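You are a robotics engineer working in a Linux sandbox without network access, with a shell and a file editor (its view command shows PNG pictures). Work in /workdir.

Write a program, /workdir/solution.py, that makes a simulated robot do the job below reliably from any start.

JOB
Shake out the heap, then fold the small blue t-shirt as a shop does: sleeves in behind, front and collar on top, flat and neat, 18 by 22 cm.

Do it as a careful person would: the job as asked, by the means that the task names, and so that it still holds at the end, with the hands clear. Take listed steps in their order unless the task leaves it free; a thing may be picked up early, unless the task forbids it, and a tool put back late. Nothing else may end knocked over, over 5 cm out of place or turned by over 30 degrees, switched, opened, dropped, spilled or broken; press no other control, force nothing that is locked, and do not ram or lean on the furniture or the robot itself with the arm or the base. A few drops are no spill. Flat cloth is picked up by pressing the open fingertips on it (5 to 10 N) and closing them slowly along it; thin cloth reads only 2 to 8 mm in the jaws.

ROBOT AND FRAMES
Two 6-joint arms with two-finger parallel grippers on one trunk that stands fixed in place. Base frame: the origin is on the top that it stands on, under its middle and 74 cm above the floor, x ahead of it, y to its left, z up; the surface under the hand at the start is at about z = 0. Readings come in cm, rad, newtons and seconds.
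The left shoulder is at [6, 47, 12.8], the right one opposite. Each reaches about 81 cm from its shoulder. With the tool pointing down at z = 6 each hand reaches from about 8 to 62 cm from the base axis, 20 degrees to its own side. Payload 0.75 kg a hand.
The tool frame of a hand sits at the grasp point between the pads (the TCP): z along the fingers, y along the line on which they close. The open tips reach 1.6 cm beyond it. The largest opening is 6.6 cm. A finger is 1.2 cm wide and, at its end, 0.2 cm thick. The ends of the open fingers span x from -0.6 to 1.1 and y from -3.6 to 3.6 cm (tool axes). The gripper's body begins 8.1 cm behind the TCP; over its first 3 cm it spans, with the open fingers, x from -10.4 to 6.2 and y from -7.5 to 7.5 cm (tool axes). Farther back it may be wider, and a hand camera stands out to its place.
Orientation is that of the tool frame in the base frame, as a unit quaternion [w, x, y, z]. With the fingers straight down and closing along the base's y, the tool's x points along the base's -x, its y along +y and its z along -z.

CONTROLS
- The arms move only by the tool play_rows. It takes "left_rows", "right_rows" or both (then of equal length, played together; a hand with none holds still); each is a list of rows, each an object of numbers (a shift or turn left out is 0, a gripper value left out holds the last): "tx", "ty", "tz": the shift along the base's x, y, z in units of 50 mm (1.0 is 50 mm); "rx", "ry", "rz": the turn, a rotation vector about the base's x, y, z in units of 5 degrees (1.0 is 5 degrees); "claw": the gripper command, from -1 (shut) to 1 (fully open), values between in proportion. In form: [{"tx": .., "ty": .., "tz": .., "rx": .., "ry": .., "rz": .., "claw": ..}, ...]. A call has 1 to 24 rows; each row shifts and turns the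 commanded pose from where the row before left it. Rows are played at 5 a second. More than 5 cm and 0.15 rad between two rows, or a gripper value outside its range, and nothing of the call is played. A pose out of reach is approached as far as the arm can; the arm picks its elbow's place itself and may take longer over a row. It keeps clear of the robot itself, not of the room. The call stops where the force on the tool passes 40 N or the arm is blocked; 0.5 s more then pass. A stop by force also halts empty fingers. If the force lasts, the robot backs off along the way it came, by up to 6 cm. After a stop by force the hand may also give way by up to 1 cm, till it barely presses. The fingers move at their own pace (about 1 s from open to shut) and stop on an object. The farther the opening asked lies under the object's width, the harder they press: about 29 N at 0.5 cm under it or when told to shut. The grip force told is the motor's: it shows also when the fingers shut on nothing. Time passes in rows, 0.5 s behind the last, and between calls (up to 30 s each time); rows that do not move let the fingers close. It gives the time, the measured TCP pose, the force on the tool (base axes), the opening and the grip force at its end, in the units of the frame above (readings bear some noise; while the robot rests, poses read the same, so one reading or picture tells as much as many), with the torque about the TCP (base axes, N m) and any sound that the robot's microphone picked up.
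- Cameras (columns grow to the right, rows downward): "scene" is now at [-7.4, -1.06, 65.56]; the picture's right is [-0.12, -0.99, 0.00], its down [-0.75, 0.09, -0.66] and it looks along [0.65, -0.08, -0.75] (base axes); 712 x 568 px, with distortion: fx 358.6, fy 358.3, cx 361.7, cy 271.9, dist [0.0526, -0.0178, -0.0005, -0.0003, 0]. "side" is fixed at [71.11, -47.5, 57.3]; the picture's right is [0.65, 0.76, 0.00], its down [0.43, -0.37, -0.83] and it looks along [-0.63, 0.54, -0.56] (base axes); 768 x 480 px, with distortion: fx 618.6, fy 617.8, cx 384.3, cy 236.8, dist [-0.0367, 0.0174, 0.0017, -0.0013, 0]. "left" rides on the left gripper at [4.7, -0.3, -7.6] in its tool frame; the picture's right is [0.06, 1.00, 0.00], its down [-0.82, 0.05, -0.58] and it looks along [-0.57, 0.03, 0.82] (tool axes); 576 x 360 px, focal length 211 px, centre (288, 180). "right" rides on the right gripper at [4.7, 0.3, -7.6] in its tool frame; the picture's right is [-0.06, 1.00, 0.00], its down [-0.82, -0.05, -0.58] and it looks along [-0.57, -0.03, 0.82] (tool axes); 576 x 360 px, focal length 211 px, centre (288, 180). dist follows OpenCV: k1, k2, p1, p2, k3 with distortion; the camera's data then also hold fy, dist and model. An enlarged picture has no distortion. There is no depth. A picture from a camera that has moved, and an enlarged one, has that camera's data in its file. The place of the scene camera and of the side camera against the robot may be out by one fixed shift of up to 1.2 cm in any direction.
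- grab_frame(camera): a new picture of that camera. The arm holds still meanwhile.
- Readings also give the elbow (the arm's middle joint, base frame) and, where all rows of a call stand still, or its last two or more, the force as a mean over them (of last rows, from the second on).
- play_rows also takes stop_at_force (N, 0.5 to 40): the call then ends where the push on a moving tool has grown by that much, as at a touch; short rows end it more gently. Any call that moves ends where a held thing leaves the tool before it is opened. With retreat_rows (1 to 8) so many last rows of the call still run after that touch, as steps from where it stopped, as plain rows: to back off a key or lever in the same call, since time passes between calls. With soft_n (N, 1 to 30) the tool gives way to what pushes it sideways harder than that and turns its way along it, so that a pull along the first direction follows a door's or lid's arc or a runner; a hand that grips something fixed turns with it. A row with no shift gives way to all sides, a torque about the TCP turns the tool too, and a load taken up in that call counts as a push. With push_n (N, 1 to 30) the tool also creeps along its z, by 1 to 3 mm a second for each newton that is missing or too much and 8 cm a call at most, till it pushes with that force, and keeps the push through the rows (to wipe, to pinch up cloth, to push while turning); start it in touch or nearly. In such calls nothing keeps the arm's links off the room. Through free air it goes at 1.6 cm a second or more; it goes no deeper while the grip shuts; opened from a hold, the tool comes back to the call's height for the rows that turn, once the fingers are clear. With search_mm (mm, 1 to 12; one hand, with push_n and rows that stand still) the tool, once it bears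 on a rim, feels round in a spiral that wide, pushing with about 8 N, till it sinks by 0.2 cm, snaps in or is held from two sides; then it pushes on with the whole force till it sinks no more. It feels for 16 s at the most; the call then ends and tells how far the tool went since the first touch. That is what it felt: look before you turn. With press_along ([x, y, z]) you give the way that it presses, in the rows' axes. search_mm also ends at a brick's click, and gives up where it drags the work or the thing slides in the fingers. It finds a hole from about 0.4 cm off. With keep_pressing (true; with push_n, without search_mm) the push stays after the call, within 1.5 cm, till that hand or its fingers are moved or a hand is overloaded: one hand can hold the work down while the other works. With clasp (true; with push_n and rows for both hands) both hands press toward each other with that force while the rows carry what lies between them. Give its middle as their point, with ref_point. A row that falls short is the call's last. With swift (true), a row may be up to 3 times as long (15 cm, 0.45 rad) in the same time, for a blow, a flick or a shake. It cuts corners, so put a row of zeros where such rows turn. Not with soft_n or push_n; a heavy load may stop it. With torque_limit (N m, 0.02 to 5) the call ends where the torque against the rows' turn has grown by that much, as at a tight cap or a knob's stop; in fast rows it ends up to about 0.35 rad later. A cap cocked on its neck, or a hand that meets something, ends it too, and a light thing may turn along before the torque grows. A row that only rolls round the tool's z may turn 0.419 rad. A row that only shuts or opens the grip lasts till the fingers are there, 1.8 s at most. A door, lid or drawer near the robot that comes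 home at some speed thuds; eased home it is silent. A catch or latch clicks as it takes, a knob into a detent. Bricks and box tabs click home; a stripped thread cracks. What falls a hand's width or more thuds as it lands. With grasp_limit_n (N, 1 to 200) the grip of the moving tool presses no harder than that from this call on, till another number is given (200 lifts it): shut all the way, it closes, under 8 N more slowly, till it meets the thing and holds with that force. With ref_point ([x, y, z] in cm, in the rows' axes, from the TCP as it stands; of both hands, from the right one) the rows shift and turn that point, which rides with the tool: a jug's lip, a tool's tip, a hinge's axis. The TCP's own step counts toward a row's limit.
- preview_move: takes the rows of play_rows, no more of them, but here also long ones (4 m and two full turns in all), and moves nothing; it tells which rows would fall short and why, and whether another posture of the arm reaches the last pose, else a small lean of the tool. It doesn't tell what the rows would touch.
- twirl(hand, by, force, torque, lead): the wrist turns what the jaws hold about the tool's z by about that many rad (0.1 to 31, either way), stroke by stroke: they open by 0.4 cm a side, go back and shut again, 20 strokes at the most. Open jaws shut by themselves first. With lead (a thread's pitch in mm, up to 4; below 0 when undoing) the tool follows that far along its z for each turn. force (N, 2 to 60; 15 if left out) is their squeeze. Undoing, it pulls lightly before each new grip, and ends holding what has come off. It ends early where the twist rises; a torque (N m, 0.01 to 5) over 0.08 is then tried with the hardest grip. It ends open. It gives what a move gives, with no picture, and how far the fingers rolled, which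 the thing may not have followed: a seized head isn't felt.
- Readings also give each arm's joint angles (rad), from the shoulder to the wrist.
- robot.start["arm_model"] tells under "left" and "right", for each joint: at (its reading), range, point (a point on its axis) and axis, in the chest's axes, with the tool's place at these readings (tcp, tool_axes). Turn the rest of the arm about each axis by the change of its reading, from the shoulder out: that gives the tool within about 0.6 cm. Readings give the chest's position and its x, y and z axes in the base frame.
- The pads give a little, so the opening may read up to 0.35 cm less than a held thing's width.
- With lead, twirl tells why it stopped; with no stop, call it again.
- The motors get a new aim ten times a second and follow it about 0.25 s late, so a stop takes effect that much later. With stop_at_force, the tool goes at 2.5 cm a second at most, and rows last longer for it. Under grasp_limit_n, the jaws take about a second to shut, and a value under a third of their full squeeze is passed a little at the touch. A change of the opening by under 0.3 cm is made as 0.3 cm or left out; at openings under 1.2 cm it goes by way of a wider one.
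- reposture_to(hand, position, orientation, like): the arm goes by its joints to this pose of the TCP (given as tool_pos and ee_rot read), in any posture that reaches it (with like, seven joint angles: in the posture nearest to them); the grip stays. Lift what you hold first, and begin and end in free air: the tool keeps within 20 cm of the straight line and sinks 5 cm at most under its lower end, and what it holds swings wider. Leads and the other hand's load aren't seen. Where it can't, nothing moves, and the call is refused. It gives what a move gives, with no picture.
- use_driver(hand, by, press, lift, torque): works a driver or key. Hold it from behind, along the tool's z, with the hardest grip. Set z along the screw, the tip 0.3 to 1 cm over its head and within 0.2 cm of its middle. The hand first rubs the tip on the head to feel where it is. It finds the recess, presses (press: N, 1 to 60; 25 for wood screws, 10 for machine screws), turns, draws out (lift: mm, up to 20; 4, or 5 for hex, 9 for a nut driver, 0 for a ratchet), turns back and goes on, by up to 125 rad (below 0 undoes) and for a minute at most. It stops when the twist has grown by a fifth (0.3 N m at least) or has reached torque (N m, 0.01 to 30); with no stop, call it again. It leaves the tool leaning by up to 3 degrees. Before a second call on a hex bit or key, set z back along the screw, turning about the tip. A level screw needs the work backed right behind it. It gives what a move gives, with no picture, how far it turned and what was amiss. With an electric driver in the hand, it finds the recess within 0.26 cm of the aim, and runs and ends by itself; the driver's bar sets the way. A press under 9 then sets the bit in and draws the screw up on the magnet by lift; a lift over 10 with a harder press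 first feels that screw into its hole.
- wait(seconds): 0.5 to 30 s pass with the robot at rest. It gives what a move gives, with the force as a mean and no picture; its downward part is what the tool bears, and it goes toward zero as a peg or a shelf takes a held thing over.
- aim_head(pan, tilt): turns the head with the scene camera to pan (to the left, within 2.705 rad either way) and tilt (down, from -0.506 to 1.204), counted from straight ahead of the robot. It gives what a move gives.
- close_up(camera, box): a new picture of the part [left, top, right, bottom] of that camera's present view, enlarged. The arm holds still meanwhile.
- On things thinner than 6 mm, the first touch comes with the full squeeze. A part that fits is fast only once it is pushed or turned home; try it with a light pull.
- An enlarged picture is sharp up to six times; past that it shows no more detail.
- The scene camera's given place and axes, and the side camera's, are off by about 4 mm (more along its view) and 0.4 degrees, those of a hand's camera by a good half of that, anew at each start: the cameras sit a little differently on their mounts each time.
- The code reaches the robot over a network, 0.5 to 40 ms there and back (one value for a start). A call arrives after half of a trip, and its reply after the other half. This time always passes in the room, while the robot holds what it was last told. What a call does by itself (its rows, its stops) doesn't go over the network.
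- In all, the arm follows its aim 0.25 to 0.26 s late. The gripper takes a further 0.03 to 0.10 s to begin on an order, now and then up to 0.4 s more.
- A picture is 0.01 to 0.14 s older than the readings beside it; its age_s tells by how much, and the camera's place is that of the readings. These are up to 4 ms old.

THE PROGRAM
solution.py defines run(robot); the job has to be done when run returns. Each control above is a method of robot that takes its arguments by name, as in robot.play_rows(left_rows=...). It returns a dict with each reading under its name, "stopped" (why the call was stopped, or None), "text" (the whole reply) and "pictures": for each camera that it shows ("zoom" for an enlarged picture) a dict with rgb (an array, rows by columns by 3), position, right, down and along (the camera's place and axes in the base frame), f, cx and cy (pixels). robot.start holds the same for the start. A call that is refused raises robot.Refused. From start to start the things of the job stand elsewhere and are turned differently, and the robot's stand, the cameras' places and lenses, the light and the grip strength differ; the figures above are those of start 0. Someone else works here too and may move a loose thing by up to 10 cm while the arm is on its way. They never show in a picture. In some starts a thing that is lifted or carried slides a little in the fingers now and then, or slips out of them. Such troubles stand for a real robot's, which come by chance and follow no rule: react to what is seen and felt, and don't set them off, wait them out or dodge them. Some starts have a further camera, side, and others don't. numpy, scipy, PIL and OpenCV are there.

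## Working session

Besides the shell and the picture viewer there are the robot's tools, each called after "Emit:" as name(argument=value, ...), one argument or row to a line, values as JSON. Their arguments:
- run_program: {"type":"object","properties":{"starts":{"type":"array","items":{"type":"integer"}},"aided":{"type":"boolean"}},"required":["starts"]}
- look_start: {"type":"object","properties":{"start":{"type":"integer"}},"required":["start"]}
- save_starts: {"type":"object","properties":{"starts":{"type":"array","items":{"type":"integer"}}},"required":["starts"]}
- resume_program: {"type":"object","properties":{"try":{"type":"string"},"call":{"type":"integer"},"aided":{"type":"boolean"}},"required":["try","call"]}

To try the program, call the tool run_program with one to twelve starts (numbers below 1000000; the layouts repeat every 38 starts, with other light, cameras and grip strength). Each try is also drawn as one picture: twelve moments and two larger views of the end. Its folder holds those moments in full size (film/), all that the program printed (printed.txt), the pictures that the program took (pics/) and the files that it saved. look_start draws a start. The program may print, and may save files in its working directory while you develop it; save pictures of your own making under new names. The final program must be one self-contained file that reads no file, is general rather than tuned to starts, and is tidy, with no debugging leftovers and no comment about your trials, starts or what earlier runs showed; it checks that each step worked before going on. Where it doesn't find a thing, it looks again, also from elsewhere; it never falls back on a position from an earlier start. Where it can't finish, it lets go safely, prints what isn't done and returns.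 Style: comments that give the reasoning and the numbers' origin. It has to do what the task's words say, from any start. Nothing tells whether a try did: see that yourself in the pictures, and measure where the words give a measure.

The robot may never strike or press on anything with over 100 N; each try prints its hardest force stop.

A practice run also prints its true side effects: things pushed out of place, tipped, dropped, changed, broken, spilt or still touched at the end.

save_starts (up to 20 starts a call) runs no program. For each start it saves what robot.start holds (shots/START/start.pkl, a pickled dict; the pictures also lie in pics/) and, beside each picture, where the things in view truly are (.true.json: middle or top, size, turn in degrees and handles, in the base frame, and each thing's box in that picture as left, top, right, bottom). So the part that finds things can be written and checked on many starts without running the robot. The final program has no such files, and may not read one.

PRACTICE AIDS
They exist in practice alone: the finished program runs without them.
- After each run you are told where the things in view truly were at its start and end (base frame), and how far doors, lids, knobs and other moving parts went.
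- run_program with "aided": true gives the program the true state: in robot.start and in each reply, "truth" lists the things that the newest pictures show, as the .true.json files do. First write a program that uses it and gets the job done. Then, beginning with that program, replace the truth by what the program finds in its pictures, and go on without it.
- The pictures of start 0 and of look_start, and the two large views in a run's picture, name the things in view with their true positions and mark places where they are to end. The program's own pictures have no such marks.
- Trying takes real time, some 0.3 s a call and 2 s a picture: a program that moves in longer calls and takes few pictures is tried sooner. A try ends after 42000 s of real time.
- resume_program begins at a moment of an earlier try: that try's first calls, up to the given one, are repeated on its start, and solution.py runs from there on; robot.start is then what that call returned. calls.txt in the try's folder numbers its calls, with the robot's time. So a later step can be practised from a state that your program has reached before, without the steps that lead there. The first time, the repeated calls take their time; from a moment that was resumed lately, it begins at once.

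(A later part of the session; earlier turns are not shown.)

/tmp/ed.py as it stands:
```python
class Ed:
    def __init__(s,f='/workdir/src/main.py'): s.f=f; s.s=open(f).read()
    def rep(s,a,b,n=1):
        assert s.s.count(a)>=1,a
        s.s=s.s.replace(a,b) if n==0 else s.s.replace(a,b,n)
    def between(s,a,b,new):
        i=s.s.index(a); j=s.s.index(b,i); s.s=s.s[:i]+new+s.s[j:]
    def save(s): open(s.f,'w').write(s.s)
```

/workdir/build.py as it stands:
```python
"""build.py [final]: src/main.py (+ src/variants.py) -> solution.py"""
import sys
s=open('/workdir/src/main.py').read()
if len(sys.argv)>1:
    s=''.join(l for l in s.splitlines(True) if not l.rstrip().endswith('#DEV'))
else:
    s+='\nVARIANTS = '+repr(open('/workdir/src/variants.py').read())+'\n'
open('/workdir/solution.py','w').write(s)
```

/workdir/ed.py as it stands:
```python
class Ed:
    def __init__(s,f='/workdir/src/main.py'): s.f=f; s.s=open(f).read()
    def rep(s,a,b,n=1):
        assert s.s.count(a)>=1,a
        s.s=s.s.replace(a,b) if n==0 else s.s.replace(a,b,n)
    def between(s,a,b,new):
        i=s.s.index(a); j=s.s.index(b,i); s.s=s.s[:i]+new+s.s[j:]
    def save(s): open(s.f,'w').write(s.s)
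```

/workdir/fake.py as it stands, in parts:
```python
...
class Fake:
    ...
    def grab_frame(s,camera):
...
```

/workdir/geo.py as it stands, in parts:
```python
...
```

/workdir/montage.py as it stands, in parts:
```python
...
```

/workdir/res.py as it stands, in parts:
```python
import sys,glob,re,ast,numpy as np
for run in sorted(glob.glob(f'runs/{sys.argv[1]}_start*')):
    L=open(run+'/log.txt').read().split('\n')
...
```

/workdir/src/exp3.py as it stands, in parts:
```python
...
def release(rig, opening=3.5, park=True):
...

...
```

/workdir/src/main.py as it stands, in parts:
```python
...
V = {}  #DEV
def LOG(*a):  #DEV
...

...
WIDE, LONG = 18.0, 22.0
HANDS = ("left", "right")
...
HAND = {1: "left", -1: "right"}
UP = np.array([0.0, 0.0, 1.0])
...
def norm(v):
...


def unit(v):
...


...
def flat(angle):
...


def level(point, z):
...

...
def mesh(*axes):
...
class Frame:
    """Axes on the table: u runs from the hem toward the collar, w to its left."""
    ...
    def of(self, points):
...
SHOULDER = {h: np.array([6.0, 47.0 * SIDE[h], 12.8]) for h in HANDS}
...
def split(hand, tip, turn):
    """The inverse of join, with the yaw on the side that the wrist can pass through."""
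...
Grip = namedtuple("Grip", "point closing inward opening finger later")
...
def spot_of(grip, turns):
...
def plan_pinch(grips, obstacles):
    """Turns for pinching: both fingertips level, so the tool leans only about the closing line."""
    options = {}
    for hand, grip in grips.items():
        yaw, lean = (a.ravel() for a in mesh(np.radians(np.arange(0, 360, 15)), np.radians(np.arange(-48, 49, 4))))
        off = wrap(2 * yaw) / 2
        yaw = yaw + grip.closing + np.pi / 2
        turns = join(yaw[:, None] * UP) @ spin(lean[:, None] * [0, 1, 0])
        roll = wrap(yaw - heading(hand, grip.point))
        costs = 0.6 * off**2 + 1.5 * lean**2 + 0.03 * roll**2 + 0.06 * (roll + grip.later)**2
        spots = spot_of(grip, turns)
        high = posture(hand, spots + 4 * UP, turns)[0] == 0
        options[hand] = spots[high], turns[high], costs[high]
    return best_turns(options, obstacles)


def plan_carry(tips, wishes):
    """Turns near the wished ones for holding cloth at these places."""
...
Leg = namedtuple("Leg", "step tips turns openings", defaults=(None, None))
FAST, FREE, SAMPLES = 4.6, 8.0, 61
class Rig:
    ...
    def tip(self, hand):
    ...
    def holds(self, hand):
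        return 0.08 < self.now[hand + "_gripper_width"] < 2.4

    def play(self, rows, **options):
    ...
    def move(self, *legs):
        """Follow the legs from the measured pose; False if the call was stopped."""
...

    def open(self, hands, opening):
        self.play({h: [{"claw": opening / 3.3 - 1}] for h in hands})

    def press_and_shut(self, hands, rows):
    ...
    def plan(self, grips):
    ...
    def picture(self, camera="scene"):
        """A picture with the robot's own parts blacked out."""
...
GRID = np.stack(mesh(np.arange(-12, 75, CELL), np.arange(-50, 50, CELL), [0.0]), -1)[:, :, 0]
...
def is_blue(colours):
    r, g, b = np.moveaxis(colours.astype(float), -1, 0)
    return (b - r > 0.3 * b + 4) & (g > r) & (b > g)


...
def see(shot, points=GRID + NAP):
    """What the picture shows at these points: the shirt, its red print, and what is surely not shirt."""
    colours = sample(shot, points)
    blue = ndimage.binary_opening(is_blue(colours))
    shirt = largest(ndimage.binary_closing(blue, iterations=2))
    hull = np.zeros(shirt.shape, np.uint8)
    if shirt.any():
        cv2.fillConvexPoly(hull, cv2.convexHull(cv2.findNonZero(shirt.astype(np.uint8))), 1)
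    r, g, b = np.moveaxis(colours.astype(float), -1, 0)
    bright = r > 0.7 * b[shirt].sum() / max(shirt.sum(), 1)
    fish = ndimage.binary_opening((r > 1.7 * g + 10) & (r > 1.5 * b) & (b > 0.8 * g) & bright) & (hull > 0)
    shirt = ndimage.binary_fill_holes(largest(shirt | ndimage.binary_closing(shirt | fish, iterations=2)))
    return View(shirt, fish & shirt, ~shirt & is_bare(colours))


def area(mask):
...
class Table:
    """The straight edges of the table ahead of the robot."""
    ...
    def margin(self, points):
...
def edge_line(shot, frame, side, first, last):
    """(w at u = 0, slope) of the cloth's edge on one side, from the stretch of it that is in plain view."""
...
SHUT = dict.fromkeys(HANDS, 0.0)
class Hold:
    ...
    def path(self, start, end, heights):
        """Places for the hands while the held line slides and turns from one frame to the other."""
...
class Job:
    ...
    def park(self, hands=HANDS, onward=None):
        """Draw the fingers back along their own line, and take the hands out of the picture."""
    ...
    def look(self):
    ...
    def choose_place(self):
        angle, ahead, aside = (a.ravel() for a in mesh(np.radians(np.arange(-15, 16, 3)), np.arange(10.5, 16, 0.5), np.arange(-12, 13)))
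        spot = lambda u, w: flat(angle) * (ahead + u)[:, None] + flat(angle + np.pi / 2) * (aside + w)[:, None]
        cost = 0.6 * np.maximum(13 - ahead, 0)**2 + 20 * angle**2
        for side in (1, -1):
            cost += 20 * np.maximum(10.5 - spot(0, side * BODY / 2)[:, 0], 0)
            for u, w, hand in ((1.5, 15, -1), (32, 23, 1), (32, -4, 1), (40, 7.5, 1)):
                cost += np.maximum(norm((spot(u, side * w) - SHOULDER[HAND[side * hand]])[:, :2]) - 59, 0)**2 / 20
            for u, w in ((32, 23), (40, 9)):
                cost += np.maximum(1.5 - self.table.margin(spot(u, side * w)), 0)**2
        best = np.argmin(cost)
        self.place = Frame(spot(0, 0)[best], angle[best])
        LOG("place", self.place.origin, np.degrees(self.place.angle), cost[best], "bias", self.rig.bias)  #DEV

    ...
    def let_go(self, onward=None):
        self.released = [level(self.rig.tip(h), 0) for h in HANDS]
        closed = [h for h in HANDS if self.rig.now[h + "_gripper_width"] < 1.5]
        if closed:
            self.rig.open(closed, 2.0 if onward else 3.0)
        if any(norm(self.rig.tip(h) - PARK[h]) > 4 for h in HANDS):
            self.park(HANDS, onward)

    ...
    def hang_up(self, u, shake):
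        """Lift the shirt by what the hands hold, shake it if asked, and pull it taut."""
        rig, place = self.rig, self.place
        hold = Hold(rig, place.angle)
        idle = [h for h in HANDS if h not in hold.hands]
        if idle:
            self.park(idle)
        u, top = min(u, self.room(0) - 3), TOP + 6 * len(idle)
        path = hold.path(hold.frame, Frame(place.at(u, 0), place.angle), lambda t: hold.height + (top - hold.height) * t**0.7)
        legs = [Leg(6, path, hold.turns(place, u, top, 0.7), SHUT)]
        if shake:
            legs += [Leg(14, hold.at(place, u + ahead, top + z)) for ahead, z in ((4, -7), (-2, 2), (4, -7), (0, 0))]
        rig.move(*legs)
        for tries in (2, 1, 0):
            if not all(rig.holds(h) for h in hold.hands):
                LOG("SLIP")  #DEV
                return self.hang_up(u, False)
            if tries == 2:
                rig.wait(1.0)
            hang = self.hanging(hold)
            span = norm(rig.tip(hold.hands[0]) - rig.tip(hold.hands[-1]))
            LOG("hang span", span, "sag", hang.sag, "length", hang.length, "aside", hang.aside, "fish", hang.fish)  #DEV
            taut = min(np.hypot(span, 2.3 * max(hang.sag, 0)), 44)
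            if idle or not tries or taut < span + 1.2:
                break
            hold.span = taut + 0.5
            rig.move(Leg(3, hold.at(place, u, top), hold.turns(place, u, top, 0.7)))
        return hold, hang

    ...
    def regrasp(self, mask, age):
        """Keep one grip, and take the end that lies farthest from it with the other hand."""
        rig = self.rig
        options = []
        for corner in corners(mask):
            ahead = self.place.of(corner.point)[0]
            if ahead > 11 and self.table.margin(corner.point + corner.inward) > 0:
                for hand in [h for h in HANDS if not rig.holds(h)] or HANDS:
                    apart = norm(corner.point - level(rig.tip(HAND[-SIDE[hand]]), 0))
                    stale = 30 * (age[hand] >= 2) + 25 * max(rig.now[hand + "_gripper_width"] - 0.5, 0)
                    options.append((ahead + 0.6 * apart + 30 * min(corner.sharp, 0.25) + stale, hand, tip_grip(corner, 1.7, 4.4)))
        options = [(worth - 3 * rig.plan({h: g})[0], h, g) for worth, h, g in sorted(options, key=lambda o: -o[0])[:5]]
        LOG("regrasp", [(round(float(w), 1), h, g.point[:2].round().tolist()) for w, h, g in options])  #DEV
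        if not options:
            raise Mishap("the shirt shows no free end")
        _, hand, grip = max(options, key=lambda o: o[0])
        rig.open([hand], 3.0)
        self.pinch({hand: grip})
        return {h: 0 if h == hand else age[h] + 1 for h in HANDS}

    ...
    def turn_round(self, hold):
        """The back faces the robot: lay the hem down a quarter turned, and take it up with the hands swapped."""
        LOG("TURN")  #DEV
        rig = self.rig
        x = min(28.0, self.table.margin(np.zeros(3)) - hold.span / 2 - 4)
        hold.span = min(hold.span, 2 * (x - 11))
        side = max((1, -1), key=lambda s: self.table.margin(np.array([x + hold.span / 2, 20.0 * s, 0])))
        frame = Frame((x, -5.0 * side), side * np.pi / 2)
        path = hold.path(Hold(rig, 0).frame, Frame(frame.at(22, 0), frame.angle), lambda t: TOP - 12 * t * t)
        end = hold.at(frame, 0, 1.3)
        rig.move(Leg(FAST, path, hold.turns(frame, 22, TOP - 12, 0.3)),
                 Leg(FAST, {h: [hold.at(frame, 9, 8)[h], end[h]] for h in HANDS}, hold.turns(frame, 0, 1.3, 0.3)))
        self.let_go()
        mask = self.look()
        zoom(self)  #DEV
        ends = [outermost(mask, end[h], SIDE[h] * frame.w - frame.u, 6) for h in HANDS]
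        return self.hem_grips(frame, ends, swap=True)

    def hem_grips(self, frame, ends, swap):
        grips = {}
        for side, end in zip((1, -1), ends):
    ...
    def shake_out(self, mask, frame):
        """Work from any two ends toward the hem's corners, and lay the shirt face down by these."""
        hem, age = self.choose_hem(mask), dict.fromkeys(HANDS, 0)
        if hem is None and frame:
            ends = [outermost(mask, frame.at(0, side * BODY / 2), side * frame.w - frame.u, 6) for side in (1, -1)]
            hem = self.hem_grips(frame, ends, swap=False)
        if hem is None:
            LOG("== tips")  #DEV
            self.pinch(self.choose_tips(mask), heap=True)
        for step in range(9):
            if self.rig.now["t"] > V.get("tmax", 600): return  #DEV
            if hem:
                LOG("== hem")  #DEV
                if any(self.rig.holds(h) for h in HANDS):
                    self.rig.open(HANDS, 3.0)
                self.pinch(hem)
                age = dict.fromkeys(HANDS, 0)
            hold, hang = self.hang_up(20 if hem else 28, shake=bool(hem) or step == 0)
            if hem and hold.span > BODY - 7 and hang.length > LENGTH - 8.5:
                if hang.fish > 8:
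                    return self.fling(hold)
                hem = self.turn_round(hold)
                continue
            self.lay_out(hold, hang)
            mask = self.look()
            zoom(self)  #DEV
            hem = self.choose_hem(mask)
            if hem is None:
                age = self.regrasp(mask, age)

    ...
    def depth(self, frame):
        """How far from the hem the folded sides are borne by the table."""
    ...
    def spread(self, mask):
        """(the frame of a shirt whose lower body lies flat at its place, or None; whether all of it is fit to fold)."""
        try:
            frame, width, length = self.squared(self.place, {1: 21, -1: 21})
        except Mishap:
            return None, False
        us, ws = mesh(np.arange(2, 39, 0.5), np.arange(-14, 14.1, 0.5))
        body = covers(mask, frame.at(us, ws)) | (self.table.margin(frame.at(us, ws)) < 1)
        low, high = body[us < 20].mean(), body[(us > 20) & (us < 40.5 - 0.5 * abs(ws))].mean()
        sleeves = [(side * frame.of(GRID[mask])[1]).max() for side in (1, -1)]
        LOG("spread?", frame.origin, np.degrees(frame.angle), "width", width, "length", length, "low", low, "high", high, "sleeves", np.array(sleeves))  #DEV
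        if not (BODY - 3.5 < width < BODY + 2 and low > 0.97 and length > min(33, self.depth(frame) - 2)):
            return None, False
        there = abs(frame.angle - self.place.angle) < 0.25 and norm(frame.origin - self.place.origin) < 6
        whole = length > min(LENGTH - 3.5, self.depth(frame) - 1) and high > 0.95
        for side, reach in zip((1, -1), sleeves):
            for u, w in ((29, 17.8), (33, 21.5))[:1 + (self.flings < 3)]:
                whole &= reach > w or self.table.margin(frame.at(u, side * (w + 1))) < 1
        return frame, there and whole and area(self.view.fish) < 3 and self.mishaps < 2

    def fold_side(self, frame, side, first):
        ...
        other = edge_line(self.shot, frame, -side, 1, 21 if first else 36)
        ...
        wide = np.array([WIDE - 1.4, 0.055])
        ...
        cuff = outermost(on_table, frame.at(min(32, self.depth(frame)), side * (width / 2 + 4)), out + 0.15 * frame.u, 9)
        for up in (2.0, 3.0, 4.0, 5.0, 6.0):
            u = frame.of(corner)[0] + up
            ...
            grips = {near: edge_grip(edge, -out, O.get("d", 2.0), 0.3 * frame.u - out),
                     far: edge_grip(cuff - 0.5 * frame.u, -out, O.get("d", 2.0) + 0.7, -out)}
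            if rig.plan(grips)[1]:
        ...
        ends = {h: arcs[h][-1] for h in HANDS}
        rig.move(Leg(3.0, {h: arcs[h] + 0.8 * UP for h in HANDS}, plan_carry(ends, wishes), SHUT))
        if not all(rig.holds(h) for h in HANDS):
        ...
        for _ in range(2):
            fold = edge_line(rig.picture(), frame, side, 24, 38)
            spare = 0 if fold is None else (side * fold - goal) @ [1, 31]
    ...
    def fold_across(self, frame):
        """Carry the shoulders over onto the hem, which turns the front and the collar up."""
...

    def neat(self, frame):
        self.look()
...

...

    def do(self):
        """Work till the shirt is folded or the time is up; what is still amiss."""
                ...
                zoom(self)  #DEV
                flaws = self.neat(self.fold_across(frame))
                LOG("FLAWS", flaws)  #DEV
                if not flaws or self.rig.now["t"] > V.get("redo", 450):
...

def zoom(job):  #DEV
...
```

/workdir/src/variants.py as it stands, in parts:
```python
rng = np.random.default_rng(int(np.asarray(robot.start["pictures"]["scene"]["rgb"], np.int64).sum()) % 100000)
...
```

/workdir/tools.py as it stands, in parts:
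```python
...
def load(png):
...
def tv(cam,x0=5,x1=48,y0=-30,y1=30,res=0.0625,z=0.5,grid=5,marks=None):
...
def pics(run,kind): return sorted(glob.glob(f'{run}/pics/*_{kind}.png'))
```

```bash
cd /workdir; python3 - <<'EOF'
from ed import Ed
e=Ed()
e.rep("return (b - r > 0.3 * b + 4) & (g > r) & (b > g)","return (b - r > np.minimum(0.3 * b + 4, 42)) & (g > r) & (b > g)")
e.rep("fish = ndimage.binary_opening((r > 1.7 * g + 10) & (r > 1.5 * b) & (b > 0.8 * g) & bright) & (hull > 0)",
      "fish = ndimage.binary_opening((r - g > np.minimum(0.4 * r + 6, 45)) & (r > b + 30) & (b > g - 10) & bright) & (hull > 0)")
e.rep('return 0.08 < self.now[hand + "_gripper_width"] < 2.4','return 0.02 < self.now[hand + "_gripper_width"] < 1.8')
e.rep("""        closed = [h for h in HANDS if self.rig.now[h + "_gripper_width"] < 1.5]
        if closed:
            self.rig.open(closed, 2.0 if onward else 3.0)
""","""        self.rig.release(HANDS, 2.0 if onward else 3.0)
""")
e.rep("""    def open(self, hands, opening):
        self.play({h: [{"claw": opening / 3.3 - 1}] for h in hands})
""","""    def release(self, hands, opening=3.0):
        widths = {h: self.now[h + "_gripper_width"] for h in hands}
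        shut = [h for h in hands if widths[h] < 1.8 or self.now[h + "_gripper_force"] > 3]
        if shut:
            self.play({h: [{"claw": min(max(opening, widths[h] + 1.5) / 3.3 - 1, 1)}] for h in shut})
""")
e.rep("""        if idle:
            self.park(idle)
""","""        if idle:
            rig.release(idle)
            self.park(idle)
""")
e.rep("rig.open([hand], 3.0)","rig.release([hand])")
e.rep("""                if any(self.rig.holds(h) for h in HANDS):
                    self.rig.open(HANDS, 3.0)
""","""                self.rig.release(HANDS)
""")
# jam cost
e.rep("""        spots = spot_of(grip, turns)
""","""        radial = (grip.point - SHOULDER[hand]) * [1, 1, 0]
        costs += 2 * (turns[..., 1] @ unit(radial))**2 * np.clip((36 - norm(radial)) / 8, 0, 1)
        spots = spot_of(grip, turns)
""")
# place
e.rep("mesh(np.radians(np.arange(-15, 16, 3)), np.arange(10.5, 16, 0.5), np.arange(-12, 13))","mesh(np.radians(np.arange(-3, 4, 3)), np.arange(5.5, 16, 0.5), np.arange(-7, 8))")
e.rep("cost += 20 * np.maximum(10.5 - spot","cost += 8 * np.maximum(10.5 - spot")
# spread
e.rep("""            for u, w in ((29, 17.8), (33, 21.5))[:1 + (self.flings < 3)]:
                whole &= reach > w or self.table.margin(frame.at(u, side * (w + 1))) < 1
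        return frame, there and whole and area(self.view.fish) < 3 and self.mishaps < 2""",
"""            whole &= reach > width / 2 + 1.2 or self.flings > 2 or self.table.margin(frame.at(30, side * 19)) < 1
        return frame, there and whole and area(self.view.fish) < 5 and self.mishaps < 2""")
# fold_side
e.rep("""        for up in (2.0, 3.0, 4.0, 5.0, 6.0):""","""        sleeve = side * frame.of(cuff)[1] > width / 2 + 3
        for up in (2.0, 3.0, 4.0, 5.0, 6.0):""")
e.rep('O.get("d", 2.0) + 0.7, -out)}','O.get("d", 2.0) + 0.7 * sleeve, -out)}')
e.rep("rig.move(Leg(3.0, {h: arcs[h] + 0.8 * UP for h in HANDS}, plan_carry(ends, wishes), SHUT))",
      "rig.move(Leg(3.0, {near: arcs[near] + 1.8 * UP, far: arcs[far] + 0.8 * UP}, plan_carry(ends, wishes), SHUT))")
e.rep("fold = edge_line(rig.picture(), frame, side, 24, 38)","fold = edge_line(rig.picture(), frame, side, 24, min(38, self.depth(frame) - 2))")
# pat
e.between("    def neat(self, frame):","    def do(self):",'''    def outline(self, frame):
        """(the frame at the middle of the smallest rectangle round the package, its width, its length, the view)."""
        self.look()
        view = see(self.shot, GRID + 1.5 * UP)
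        frames = [Frame(frame.origin, frame.angle + a) for a in np.radians(np.arange(-20, 21, 2))]
        frame, box = min(((f, np.percentile(f.of(GRID[view.cloth]), [0.5, 99.5], axis=1)) for f in frames), key=lambda b: np.ptp(b[1], axis=0).prod())
        length, width = np.ptp(box, axis=0) / 0.99
        return Frame(frame.at(*box.mean(0)), frame.angle), width, length, view

    def pat(self, frame):
        """Press the package flat with the open fingertips."""
        rig = self.rig
        frame, width, length, _ = self.outline(frame)
        LOG("BEFORE", width, length)  #DEV
        if "side" in self.rig.robot.start["pictures"]: self.rig.robot.grab_frame(camera="side")  #DEV
        zoom(self)  #DEV
        for spots in V.get("pats"):
            grips = {h: Grip(frame.at(length / 2 - back, w), frame.angle, frame.u, 5.0, np.zeros(3), 0.0) for h, (back, w) in zip(HANDS, spots)}
            turns = rig.plan(grips)[1]
            if turns:
                at = lambda z: {h: level(g.point, z) for h, g in grips.items()}
                rig.move(Leg(FREE, at(8), turns, dict.fromkeys(HANDS, 5.0)), Leg(2.5, at(1.8)))
                rig.play({h: [{"tz": 0}] * 6 for h in HANDS}, push_n=8, press_along=[0, 0, -1])
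                rig.move(Leg(3, {h: rig.tip(h) + 8 * UP for h in HANDS}))
                rig.picture(); LOG("PATTED")  #DEV
        self.park()

    def flaws(self, frame):
        frame, width, length, view = self.outline(frame)
        LOG("RESULT", width, length, "fill", area(view.cloth) / width / length, "fish", area(view.fish), "post", norm(GRID[view.cloth]).min())  #DEV
        if "side" in self.rig.robot.start["pictures"]: self.rig.robot.grab_frame(camera="side")  #DEV
        zoom(self)  #DEV
        ease = 1 + 0.3 * self.folds
        self.folds, self.flings = self.folds + 1, 0
        checks = {f"it measures {width:.1f} by {length:.1f} cm": max(abs(width - WIDE), abs(length - LONG)) < 1.5 * ease,
                  "its outline is not square": area(view.cloth) / width / length > 1 - 0.08 * ease,
                  "its front is not on top": area(view.fish) > 15,
                  "it touches the post": norm(GRID[view.cloth]).min() > 5.5}
        return [flaw for flaw, passed in checks.items() if not passed]

''')
e.rep("""                flaws = self.neat(self.fold_across(frame))
""","""                frame = self.fold_across(frame)
                self.pat(frame)
                flaws = self.flaws(frame)
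""")
e.rep("""            try:
                mask = self.look()
                zoom(self)  #DEV
                frame, ready""","""            try:
                mask = self.look()
            except Mishap as mishap:
                return [str(mishap)]
            try:
                zoom(self)  #DEV
                frame, ready""")
e.save()
EOF
cat > t_place.py <<'EOF'
import sys,numpy as np
sys.path.insert(0,'src'); import main as M
M.LOG=lambda *a: print(*[np.round(x,1) if not isinstance(x,str) else x for x in a])
class R: start={}
for edges in ([(0,35.5)],[(0,40.5)],[(0,45)],[(0,50)],[(0,76)],[(45,45),(-45.5,74)],[(44,46),(-46,55)],[(-45,45)]):
    j=M.Job(R); j.table=M.Table.__new__(M.Table); j.table.bias=np.zeros(3); j.table.edges=[(M.flat(np.radians(a)),d) for a,d in edges]
    print(edges,end=' '); j.choose_place()
EOF
python3 t_place.py; grep -n "open(" src/main.py
```

```text
[(0, 35.5)] place [ 5.1 -7.3  0. ] -3.0 396.9 bias [0. 0. 0.]
[(0, 40.5)] place [5.4 1.3 0. ] 3.0 198.4 bias [0. 0. 0.]
[(0, 45)] place [8.5 0.6 0. ] -3.0 95.4 bias [0. 0. 0.]
[(0, 50)] place [10.5  0.   0. ] 0.0 14.2 bias [0. 0. 0.]
[(0, 76)] place [12.  0.  0.] 0.0 4.2 bias [0. 0. 0.]
[(45, 45), (-45.5, 74)] place [11.7 -4.4  0. ] 3.0 8.0 bias [0. 0. 0.]
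[(44, 46), (-46, 55)] place [11.7 -3.4  0. ] 3.0 6.7 bias [0. 0. 0.]
[(-45, 45)] place [11.7  4.4  0. ] -3.0 8.0 bias [0. 0. 0.]
11:    with open("log.txt", "a") as f:  #DEV
```

```bash
cd /workdir; python3 - <<'EOF'
from ed import Ed
e=Ed()
e.between("    def choose_place(self):","    # -- pinching and letting go",'''    def choose_place(self):
        places = np.stack(mesh(np.arange(5.5, 16, 0.5), np.arange(-7, 8), [0]), -1).reshape(-1, 3)
        cost = 0.6 * np.maximum(13 - places[:, 0], 0)**2 + 16 * np.maximum(10.5 - places[:, 0], 0)
        for side in (1, -1):
            for u, w, hand in ((1.5, 15, -1), (32, 23, 1), (32, -4, 1), (40, 7.5, 1)):
                cost += np.maximum(norm((places + [u, side * w, 0] - SHOULDER[HAND[side * hand]])[:, :2]) - 59, 0)**2 / 20
            for u, w in ((32, 23), (40, 9)):
                cost += np.maximum(1.5 - self.table.margin(places + [u, side * w, 0]), 0)**2
        self.place = Frame(places[np.argmin(cost)], 0)
        LOG("place", self.place.origin, cost.min(), "bias", self.rig.bias)  #DEV

''')
e.save()
open('src/variants.py','w').write('''rng = np.random.default_rng(int(np.asarray(robot.start["pictures"]["scene"]["rgb"], np.int64).sum()) % 100000)
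pick = lambda *a, rng=rng: a[int(rng.integers(len(a)))]
V.update(lean=0.65, hem=2.0, sweep=pick(0, 1), sides=[dict(d=2.0, lean=0.6, sweep=1)] * 2,
         deep=3.0, over=0.5, endlean=0.7, tmax=260, redo=170, rounds=20,
         pats=[((4.5, 5.5), (4.5, -5.5)), ((13, 5.5), (13, -5.5)), ((17, 5), (5, -0.5)), ((11, 0.5), (18, -6))])
LOG("V", V)
''')
EOF
python3 t_place.py; python3 build.py; P=runs/010_start119/pics; python3 fake.py $P/004_scene.png $P/087_scene.png $P/106_scene.png $P/121_scene.png $P/138_scene.png $P/153_scene.png -- $P/101_scene.png; grep '!!\|Trace\|RESULT\|Error\|PATTED\|FLAWS\|MISHAP' /tmp/log.txt | head -20
```

```text
[(0, 35.5)] place [5.5 0.  0. ] 403.7 bias [0. 0. 0.]
[(0, 40.5)] place [5.5 0.  0. ] 199.2 bias [0. 0. 0.]
[(0, 45)] place [8.5 0.  0. ] 95.8 bias [0. 0. 0.]
[(0, 50)] place [10.5  0.   0. ] 14.2 bias [0. 0. 0.]
[(0, 76)] place [12.  0.  0.] 4.2 bias [0. 0. 0.]
[(45, 45), (-45.5, 74)] place [11. -3.  0.] 8.1 bias [0. 0. 0.]
[(44, 46), (-46, 55)] place [11.5 -3.   0. ] 6.8 bias [0. 0. 0.]
[(-45, 45)] place [11.  3.  0.] 8.1 bias [0. 0. 0.]
PATTED
PATTED
PATTED
PATTED
RESULT 20.82 20.41 fill 0.94 fish 38.44 post 7.6
FLAWS ['it measures 20.8 by 20.4 cm']
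```

Emit:
run_program(
  starts=[288,268,265,262,275,255,266,267,271,273,283,279],
  aided=true,
)

```text
start 288: the program ran to its end; ended at 141 s after 111 calls; force stops 0; side effects: child tee on the floor; picture: runs/013_start288/film.png
truly, at the start (base frame, cm): small blue t-shirt middle [14.7, -20.7, 2.8], its own corners (two of the hem, then the upper outer ends) [[21.2, -20.0, 0.2], [15.3, -13.0, 0.2], [11.5, -11.6, 0.1], [21.8, -26.7, 0.1]], the middle of its top edge [4.6, -22.5, 0.2], 20% lying open
truly, at the end (base frame, cm): small blue t-shirt middle [43.5, 22.9, -72.2], its own corners (two of the hem, then the upper outer ends) [[31.7, 34.9, -71.3], [49.2, 31.9, -73.5], [35.4, 30.0, -71.9], [39.7, 27.4, -73.9]], the middle of its top edge [41.9, 11.7, -73.8], 28% lying open
truly, parts that move: green gift box left front ear turns from 90 (shut) to 0 (open) degrees: -0 at the start, -0 to -0 on the way, -0 at the end; green gift box front wall turns from 90 (shut) to 0 (open) degrees: 0 at the start, 0 to 0 on the way, 0 at the end; green gift box right front ear turns from 90 (shut) to 0 (open) degrees: -0 at the start, -0 to -0 on the way, -0 at the end

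start 268: the program ran to its end; ended at 183 s after 128 calls; force stops 0; side effects: none; picture: runs/013_start268/film.png
truly, at the start (base frame, cm): small blue t-shirt middle [18.6, -25.0, 2.8], its own corners (two of the hem, then the upper outer ends) [[24.2, -28.5, 0.2], [23.9, -19.3, 0.2], [21.8, -15.8, 0.1], [20.5, -34.1, 0.1]], the middle of its top edge [9.6, -20.2, 0.2], 20% lying open
truly, at the end (base frame, cm): small blue t-shirt middle [18.0, 0.2, 1.3], its own corners (two of the hem, then the upper outer ends) [[10.8, -0.2, 1.4], [10.8, 5.7, 0.9], [14.3, -3.8, 2.3], [19.2, -4.6, 1.9]], the middle of its top edge [6.8, 2.5, 0.2], 29% lying open

start 265: the program ran to its end; ended at 270 s after 204 calls; force stops 0; side effects: child tee is still touched; picture: runs/013_start265/film.png
truly, at the start (base frame, cm): small blue t-shirt middle [12.7, -24.1, 2.8], its own corners (two of the hem, then the upper outer ends) [[18.4, -27.2, 0.2], [17.5, -18.1, 0.2], [15.2, -14.8, 0.1], [15.2, -33.1, 0.1]], the middle of its top edge [3.4, -20.0, 0.2], 20% lying open
truly, at the end (base frame, cm): small blue t-shirt middle [21.0, -0.2, 0.7], its own corners (two of the hem, then the upper outer ends) [[-0.7, -16.8, 0.2], [-1.6, 8.0, 0.6], [28.4, 14.2, 0.1], [31.1, -15.6, 0.1]], the middle of its top edge [39.7, 3.3, 0.2], 80% lying open
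truly, parts that move: green gift box left front ear turns from 90 (shut) to 0 (open) degrees: -0 at the start, -0 to -0 on the way, -0 at the end; green gift box front wall turns from 90 (shut) to 0 (open) degrees: 0 at the start, 0 to 0 on the way, 0 at the end; green gift box right front ear turns from 90 (shut) to 0 (open) degrees: -0 at the start, -0 to -0 on the way, -0 at the end

start 262: the program ran to its end; ended at 266 s after 206 calls; force stops 0; side effects: none; picture: runs/013_start262/film.png
truly, at the start (base frame, cm): small blue t-shirt middle [24.5, -19.6, 2.8], its own corners (two of the hem, then the upper outer ends) [[30.1, -23.1, 0.2], [29.8, -13.9, 0.2], [27.7, -10.4, 0.1], [26.4, -28.7, 0.1]], the middle of its top edge [15.6, -14.8, 0.2], 20% lying open
truly, at the end (base frame, cm): small blue t-shirt middle [25.7, 10.4, 1.1], its own corners (two of the hem, then the upper outer ends) [[11.3, -6.8, 1.5], [41.9, -7.5, 0.4], [45.1, 14.1, 0.4], [8.7, 20.0, 0.8]], the middle of its top edge [25.8, 10.2, 0.2], 62% lying open
truly, parts that move: green gift box left front ear turns from 90 (shut) to 0 (open) degrees: -0 at the start, -0 to -0 on the way, -0 at the end; green gift box front wall turns from 90 (shut) to 0 (open) degrees: 0 at the start, 0 to 0 on the way, 0 at the end; green gift box right front ear turns from 90 (shut) to 0 (open) degrees: -0 at the start, -0 to -0 on the way, -0 at the end

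start 275: the program ran to its end; ended at 202 s after 146 calls; force stops 1, the hardest at 49 N; side effects: none; picture: runs/013_start275/film.png
truly, at the start (base frame, cm): small blue t-shirt middle [20.5, -20.3, 2.8], its own corners (two of the hem, then the upper outer ends) [[24.6, -25.4, 0.2], [27.3, -16.6, 0.2], [26.5, -12.7, 0.1], [19.3, -29.5, 0.1]], the middle of its top edge [13.6, -12.8, 0.2], 21% lying open
truly, at the end (base frame, cm): small blue t-shirt middle [19.4, 5.1, 1.3], its own corners (two of the hem, then the upper outer ends) [[10.7, 4.4, 0.8], [13.2, 11.0, 0.4], [13.9, 1.6, 1.9], [17.8, 6.3, 1.5]], the middle of its top edge [8.4, 3.9, 0.2], 29% lying open

start 255: the program ran to its end; ended at 157 s after 115 calls; force stops 0; side effects: none; picture: runs/013_start255/film.png
truly, at the start (base frame, cm): small blue t-shirt middle [18.4, -12.8, 2.8], its own corners (two of the hem, then the upper outer ends) [[19.9, -19.2, 0.2], [26.1, -12.4, 0.2], [27.0, -8.4, 0.1], [13.3, -20.7, 0.1]], the middle of its top edge [15.3, -3.1, 0.2], 21% lying open
truly, at the end (base frame, cm): small blue t-shirt middle [22.8, 4.0, 1.2], its own corners (two of the hem, then the upper outer ends) [[16.5, 2.4, 1.3], [15.9, 4.3, 0.8], [19.1, -0.5, 1.5], [20.3, 8.6, 0.9]], the middle of its top edge [11.1, 5.7, 0.2], 28% lying open

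start 266: the program ran to its end; ended at 148 s after 117 calls; force stops 0; side effects: none; picture: runs/013_start266/film.png
truly, at the start (base frame, cm): small blue t-shirt middle [42.3, -7.6, 2.8], its own corners (two of the hem, then the upper outer ends) [[48.2, -4.8, 0.2], [40.4, -0.1, 0.2], [36.3, 0.0, 0.1], [51.0, -11.0, 0.1]], the middle of its top edge [33.4, -12.6, 0.2], 20% lying open
truly, at the end (base frame, cm): small blue t-shirt middle [21.4, -4.0, 1.3], its own corners (two of the hem, then the upper outer ends) [[14.9, -4.9, 0.9], [14.9, -1.9, 0.8], [20.9, -6.0, 2.0], [21.1, -5.6, 1.2]], the middle of its top edge [10.0, -2.3, 0.2], 29% lying open

start 267: the program ran to its end; ended at 148 s after 115 calls; force stops 1, the hardest at 48 N; side effects: none; picture: runs/013_start267/film.png
truly, at the start (base frame, cm): small blue t-shirt middle [25.9, -1.4, 2.8], its own corners (two of the hem, then the upper outer ends) [[32.1, 0.6, 0.2], [24.9, 6.3, 0.2], [20.8, 6.8, 0.1], [34.1, -5.8, 0.1]], the middle of its top edge [16.5, -5.3, 0.2], 20% lying open
truly, at the end (base frame, cm): small blue t-shirt middle [22.7, -4.9, 1.3], its own corners (two of the hem, then the upper outer ends) [[15.0, -6.3, 1.4], [14.5, -2.6, 1.0], [24.0, -6.5, 1.0], [20.6, -2.0, 1.0]], the middle of its top edge [11.6, -1.7, 0.3], 29% lying open

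start 271: the program ran to its end; ended at 320 s after 238 calls; force stops 0; side effects: none; picture: runs/013_start271/film.png
truly, at the start (base frame, cm): small blue t-shirt middle [26.6, 1.6, 2.8], its own corners (two of the hem, then the upper outer ends) [[32.2, 4.9, 0.2], [23.9, 8.8, 0.2], [19.8, 8.5, 0.1], [35.6, -0.9, 0.1]], the middle of its top edge [18.3, -4.3, 0.2], 20% lying open
truly, at the end (base frame, cm): small blue t-shirt middle [21.5, -6.0, 1.2], its own corners (two of the hem, then the upper outer ends) [[13.5, -6.8, 1.1], [14.4, -4.8, 1.2], [17.3, -8.2, 1.1], [23.9, -14.0, 0.7]], the middle of its top edge [10.5, -4.9, 0.2], 27% lying open

start 273: the program ran to its end; ended at 174 s after 132 calls; force stops 0; side effects: none; picture: runs/013_start273/film.png
truly, at the start (base frame, cm): small blue t-shirt middle [18.8, 14.6, 2.8], its own corners (two of the hem, then the upper outer ends) [[12.3, 14.9, 0.2], [17.0, 7.1, 0.2], [20.6, 5.1, 0.1], [12.7, 21.7, 0.1]], the middle of its top edge [29.0, 14.8, 0.2], 20% lying open
truly, at the end (base frame, cm): small blue t-shirt middle [21.8, -2.1, 1.3], its own corners (two of the hem, then the upper outer ends) [[13.2, -1.8, 1.0], [14.5, 0.2, 1.3], [22.5, 4.9, 0.9], [21.5, -2.0, 0.5]], the middle of its top edge [11.2, -2.1, 0.2], 27% lying open

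start 283: the program ran to its end; ended at 339 s after 251 calls; force stops 0; side effects: none; picture: runs/013_start283/film.png
truly, at the start (base frame, cm): small blue t-shirt middle [29.2, -12.3, 2.8], its own corners (two of the hem, then the upper outer ends) [[34.3, -16.5, 0.2], [35.2, -7.3, 0.2], [33.5, -3.6, 0.1], [29.9, -21.6, 0.1]], the middle of its top edge [20.9, -6.4, 0.2], 20% lying open
truly, at the end (base frame, cm): small blue t-shirt middle [22.2, -1.7, 1.2], its own corners (two of the hem, then the upper outer ends) [[12.3, -2.8, 1.5], [15.8, 0.1, 1.7], [16.0, -6.3, 1.7], [22.9, 2.1, 0.8]], the middle of its top edge [11.3, -1.5, 0.9], 26% lying open

start 279: the program ran to its end; ended at 192 s after 155 calls; force stops 0; side effects: none; picture: runs/013_start279/film.png
truly, at the start (base frame, cm): small blue t-shirt middle [33.9, 2.8, 2.8], its own corners (two of the hem, then the upper outer ends) [[39.2, 6.7, 0.2], [30.5, 9.8, 0.2], [26.5, 9.0, 0.1], [43.1, 1.2, 0.1]], the middle of its top edge [26.2, -3.9, 0.2], 21% lying open
truly, at the end (base frame, cm): small blue t-shirt middle [22.1, -5.0, 1.2], its own corners (two of the hem, then the upper outer ends) [[14.9, -9.0, 0.6], [14.9, -2.5, 0.7], [20.6, -8.8, 1.0], [20.3, -3.7, 0.5]], the middle of its top edge [10.0, -4.6, 0.3], 29% lying open
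```

```bash
cd /workdir; python3 res.py 013 | cut -c1-190
```

```text
== 255 sweep: 0 over: 0.5
    [11.99, 5.33, 0.0] 0.11 width 31.88 length 44.82 low 1.0 high 1.0 sleeves [25.01, 24.39]
    patted top 3.4
    patted top 3.2
    patted top 3.2
    patted top 3.2
    RESULT 18.2 22.95 fill 0.97 fish 35.24 post 9.25 | true [17.2, 22.7, 14.3, 21.4] top 3.2
    FLAWS []
== 262 sweep: 0 over: 0.5
    [9.38, 3.28, 0.0] -3.41 width 31.8 length 37.43 low 1.0 high 1.0 sleeves [22.66, 24.07]
    patted top 4.4
    patted top 4.4
    patted top 4.3
    patted top 4.4
    RESULT 22.96 19.38 fill 0.9 fish 22.56 post 12.4 | true [19.0, 15.6, 22.9, 19.8] top 4.4
    FLAWS ['it measures 23.0 by 19.4 cm', 'its outline is not square']
    TURN
    [10.76, 7.81, 0.0] -3.27 width 29.42 length 34.91 low 0.99 high 0.9 sleeves [14.98, 14.93]
== 265 sweep: 0 over: 0.5
    [4.95, 0.61, 0.0] -0.7 width 31.12 length 37.58 low 1.0 high 1.0 sleeves [21.03, 23.21]
    patted top 4.1
    patted top 3.9
    patted top 3.7
    patted top 3.7
    RESULT 22.3 21.89 fill 0.89 fish 32.8 post 5.8 | true [18.8, 16.8, 22.6, 18.8] top 3.7
    FLAWS ['it measures 22.3 by 21.9 cm', 'its outline is not square']
    TURN
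    [2.2, -3.43, 0.0] 11.62 width 30.71 length 40.23 low 0.97 high 1.0 sleeves [18.08, 20.68]
== 266 sweep: 1 over: 0.5
    [11.0, -1.77, 0.0] -0.13 width 32.4 length 44.21 low 1.0 high 1.0 sleeves [24.44, 23.56]
    patted top 4.0
    patted top 3.9
    patted top 3.9
    patted top 3.9
    RESULT 18.64 22.81 fill 0.97 fish 31.36 post 8.99 | true [21.3, 17.9, 19.7, 18.3] top 3.9
    FLAWS []
== 267 sweep: 1 over: 0.5
    [11.4, -3.69, 0.0] -2.54 width 31.71 length 43.62 low 1.0 high 1.0 sleeves [24.74, 24.05]
    patted top 4.2
    patted top 3.5
    patted top 3.0
    STOP   [107] t=142.2 rows=6 stop=stopped in row 5 (left hand): the force on the tool passed its limit at 48 N (the readings are from after the stop) (hand on the other arm); t
    | stopped in row 5 (left hand): the force on the tool passed its limit at 48 N (the readings are from after the stop) (hand on the other arm); th
    patted top 3.0
    RESULT 18.52 21.82 fill 0.97 fish 30.2 post 11.18 | true [19.2, 18.3, 20.4, 18.5] top 3.0
    FLAWS []
== 268 sweep: 0 over: 0.5
    [5.2, 1.25, 0.0] 0.06 width 32.22 length 36.38 low 1.0 high 1.0 sleeves [24.92, 24.29]
    patted top 3.8
    patted top 3.6
    patted top 3.5
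    patted top 3.5
    RESULT 19.8 22.27 fill 0.96 fish 32.44 post 5.88 | true [20.1, 18.5, 19.4, 19.4] top 3.5
    FLAWS ['it measures 19.8 by 22.3 cm']
== 271 sweep: 1 over: 0.5
    [10.79, -4.22, 0.0] -3.45 width 32.17 length 43.98 low 1.0 high 1.0 sleeves [25.31, 20.64]
    EMPTY ['right']
    EMPTY ['right']
    EMPTY ['right']
    MISHAP the shoulders were not caught
    TURN
    [9.99, -4.06, 0.0] -1.65 width 31.91 length 43.7 low 1.0 high 1.0 sleeves [24.86, 19.71]
    patted top 3.8
    patted top 3.5
    patted top 3.6
    patted top 3.5
    RESULT 18.08 22.22 fill 0.96 fish 35.68 post 9.8 | true [21.0, 17.3, 19.9, 17.0] top 3.5
    FLAWS []
== 273 sweep: 0 over: 0.5
    TURN
    [12.38, -0.71, 0.0] 2.3 width 30.47 length 43.51 low 1.0 high 1.0 sleeves [18.72, 18.56]
    patted top 3.9
    patted top 3.6
    patted top 3.4
    patted top 3.4
    RESULT 18.94 21.56 fill 0.93 fish 34.16 post 10.38 | true [17.1, 17.1, 21.4, 18.4] top 3.4
    FLAWS []
== 275 sweep: 1 over: 0.5
    MISHAP the shirt was moved
    [7.97, 3.87, 0.0] 3.78 width 31.48 length 42.71 low 1.0 high 1.0 sleeves [23.01, 21.81]
    patted top 3.7
    patted top 3.5
    patted top 3.5
    STOP   [138] t=196.0 rows=6 stop=stopped in row 5 (left hand): the force on the tool passed its limit at 49 N (the readings are from after the stop) (hand on the other arm); t
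    | stopped in row 5 (left hand): the force on the tool passed its limit at 49 N (the readings are from after the stop) (hand on the other arm); th
    patted top 3.5
    RESULT 19.55 21.95 fill 0.96 fish 34.2 post 8.0 | true [19.3, 21.1, 18.9, 18.1] top 3.5
    FLAWS ['it measures 19.5 by 21.9 cm']
== 279 sweep: 1 over: 0.5
    [10.77, -1.85, 0.0] 1.54 width 31.6 length 43.79 low 1.0 high 1.0 sleeves [24.6, 23.66]
    patted top 3.5
    patted top 3.3
    patted top 3.3
    patted top 3.3
    RESULT 18.75 22.75 fill 0.97 fish 29.52 post 8.79 | true [21.0, 18.2, 20.0, 18.5] top 3.3
    FLAWS []
== 283 sweep: 0 over: 0.5
    TURN
    [11.4, 0.01, 0.0] -0.19 width 32.86 length 40.18 low 1.0 high 1.0 sleeves [21.31, 21.69]
    EMPTY ['right']
    EMPTY ['right']
    EMPTY ['right']
    MISHAP the shoulders were not caught
    [10.78, -0.73, 0.0] 0.7 width 32.55 length 41.41 low 1.0 high 1.0 sleeves [23.71, 25.08]
    patted top 3.3
    patted top 3.3
    patted top 3.3
    patted top 3.3
    RESULT 18.34 21.95 fill 0.96 fish 37.16 post 10.12 | true [19.9, 17.7, 18.0, 17.5] top 3.3
    FLAWS []
== 288 sweep: 1 over: 0.5
    TURN
    STOP   [99] t=128.7 rows=14 stop=stopped in row 3 (right hand): the held thing left the tool; the commanded pose is now the measured one L [48.8, 22.8, 43.4] F[-1.8, 1.7, -2.9
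    | stopped in row 3 (right hand): the held thing left the tool; the commanded pose is now the measured one
```

```bash
cd /workdir; cat > ends.py <<'EOF'
"""ends.py PRE: top view of the last zoom of each start"""
import sys,glob,numpy as np,cv2
from tools import *
from PIL import Image
ims=[]
for run in sorted(glob.glob(f'runs/{sys.argv[1]}_start*')):
    z=pics(run,'zoom') or pics(run,'scene')
    im=tv(load(z[-1]),2,42,-21,19,0.085,1.5,5); cv2.putText(im,run.split('start')[1],(380,18),0,0.6,(255,255,0),2); ims.append(im)
while len(ims)%4: ims.append(ims[0]*0)
Image.fromarray(np.vstack([np.hstack(ims[i:i+4]) for i in range(0,len(ims),4)])).save('v/ends.png')
EOF
python3 ends.py 013; tail -45 runs/013_start288/log.txt | grep -v 'pic scene' | cut -c1-230 | head -40
```

```text
  [79] t=93.0 rows=14 stop=None L [26.0, 16.9, 46.6] F[-0.7, 4.2, -6.9] w0.15 g27.6 R [25.9, -13.0, 46.3] F[-1.0, -5.0, -6.4] w0.18 g28.1
hang span 29.93 sag 0.6 length 44.4 aside 4.0 fish 0.0
TURN
  to [10.97, -5.0, 1.3] [20.97, -5.0, 1.3]
  [82] t=100.4 rows=28 stop=None L [9.5, 5.4, 10.0] F[0.2, 1.1, 1.0] w0.15 g28.5 R [23.7, 4.7, 10.0] F[-0.1, 0.1, 1.2] w0.18 g28.5
  [83] t=101.7 rows=28 stop=None L [10.7, -4.3, 1.2] F[0.8, 5.7, -0.1] w0.15 g27.8 R [20.9, -5.3, 0.5] F[3.8, 4.0, 3.1] w0.18 g28.4
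  [84] t=102.8 rows=1 stop=None L [10.7, -4.4, 1.2] F[1.4, 6.4, -0.1] w2.96 g0.1 R [20.8, -5.3, 0.5] F[3.0, 4.0, 1.9] w2.92 g0.0
  to [27.0, 35.0, 19.0] [27.0, -35.0, 19.0]
  [85] t=106.6 rows=16 stop=None L [26.5, 34.6, 18.1] F[1.8, -1.2, -0.9] w2.96 g0.1 R [27.0, -34.7, 19.4] F[3.5, 2.7, 0.4] w2.96 g0.0
place [5.5, 2.0, 0.0] 432.45 bias [0.2, -0.8, 0.0]
look area 510.88 fish 16.12
== hem
pinch {'right': [10.6, -4.2], 'left': [21.2, -6.0]} cost 1.01
  turns {'right': [4.0, -15.0, 15.0], 'left': [0.0, 24.0, -0.0]}
  to [11.01, -4.15, 4.0] [21.2, -6.0, 4.0]
  [88] t=109.8 rows=10 stop=None R [11.1, -4.6, 4.7] F[-0.1, 0.3, 1.6] w3.26 g0.1 L [21.6, -5.7, 4.4] F[-2.2, 4.8, -0.5] w3.26 g0.0
  [90] pic right 
realign right [10.6, -4.2, 0.0] [0.6, -0.2, 0.0] 0.89
  [91] pic left 
realign left [21.2, -6.0, 0.0] [-0.2, 0.8, 0.0] 0.89
  to [11.61, -4.35, 0.7] [21.0, -5.2, 0.7]
  [92] t=112.9 rows=9 stop=None R [11.6, -4.1, 0.5] F[-0.1, -0.1, 0.8] w3.18 g0.1 L [22.0, -4.9, 0.5] F[8.6, -8.4, 5.9] w3.29 g1.1
  [93] t=119.2 rows=5 stop=None R [11.5, -3.8, 0.2] F[0.1, 3.9, 8.0] w0.3 g5.8 L [21.2, -5.0, 0.6] F[3.3, -3.0, 6.1] w0.18 g29.0
  to [25.5, 7.0, 47.0] [25.5, -3.0, 47.0]
  [94] t=123.5 rows=16 stop=None L [25.8, 6.9, 47.4] F[-0.2, 4.7, -5.9] w0.18 g28.3 R [25.7, -2.9, 46.5] F[-1.3, -5.8, -5.4] w0.26 g4.7
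hang span 9.92 sag 16.0 length 48.6 aside -1.2 fish 10.8
  to [25.5, 21.31, 47.0] [25.5, -17.31, 47.0]
  [97] t=126.7 rows=5 stop=None L [25.2, 19.6, 46.4] F[0.2, -8.6, 4.2] w0.18 g28.3 R [25.3, -15.9, 45.9] F[1.8, 9.7, 5.2] w0.26 g4.4
hang span 35.53 sag -1.4 length 39.0 aside 19.8 fish 32.24
  to [7.5, 21.56, 1.3] [7.5, -17.56, 1.3]
  [99] t=128.7 rows=14 stop=stopped in row 3 (right hand): the held thing left the tool; the commanded pose is now the measured one L [48.8, 22.8, 43.4] F[-1.8, 1.7, -2.9] w0.18 g27.7 R [48.8, -18.5, 44.1] F[0.7, 0.1, 1.5] w0.11 g
     | stopped in row 3 (right hand): the held thing left the tool; the commanded pose is now the measured one
  [100] t=129.6 rows=1 stop=None L [48.7, 22.9, 43.4] F[-2.3, 2.3, -4.2] w2.0 g0.1 R [48.8, -18.5, 44.1] F[0.0, 1.5, 0.2] w2.0 g0.1
  to [27.0, 35.0, 19.0] [27.0, -35.0, 19.0]
  [101] t=133.0 rows=14 stop=None L [27.0, 35.3, 19.5] F[2.1, -1.6, 1.3] w2.0 g0.1 R [27.0, -35.2, 19.8] F[3.4, 1.9, 0.4] w2.0 g0.0
place [5.5, 2.0, 0.0] 426.13 bias [0.3, -0.8, 0.0]
```

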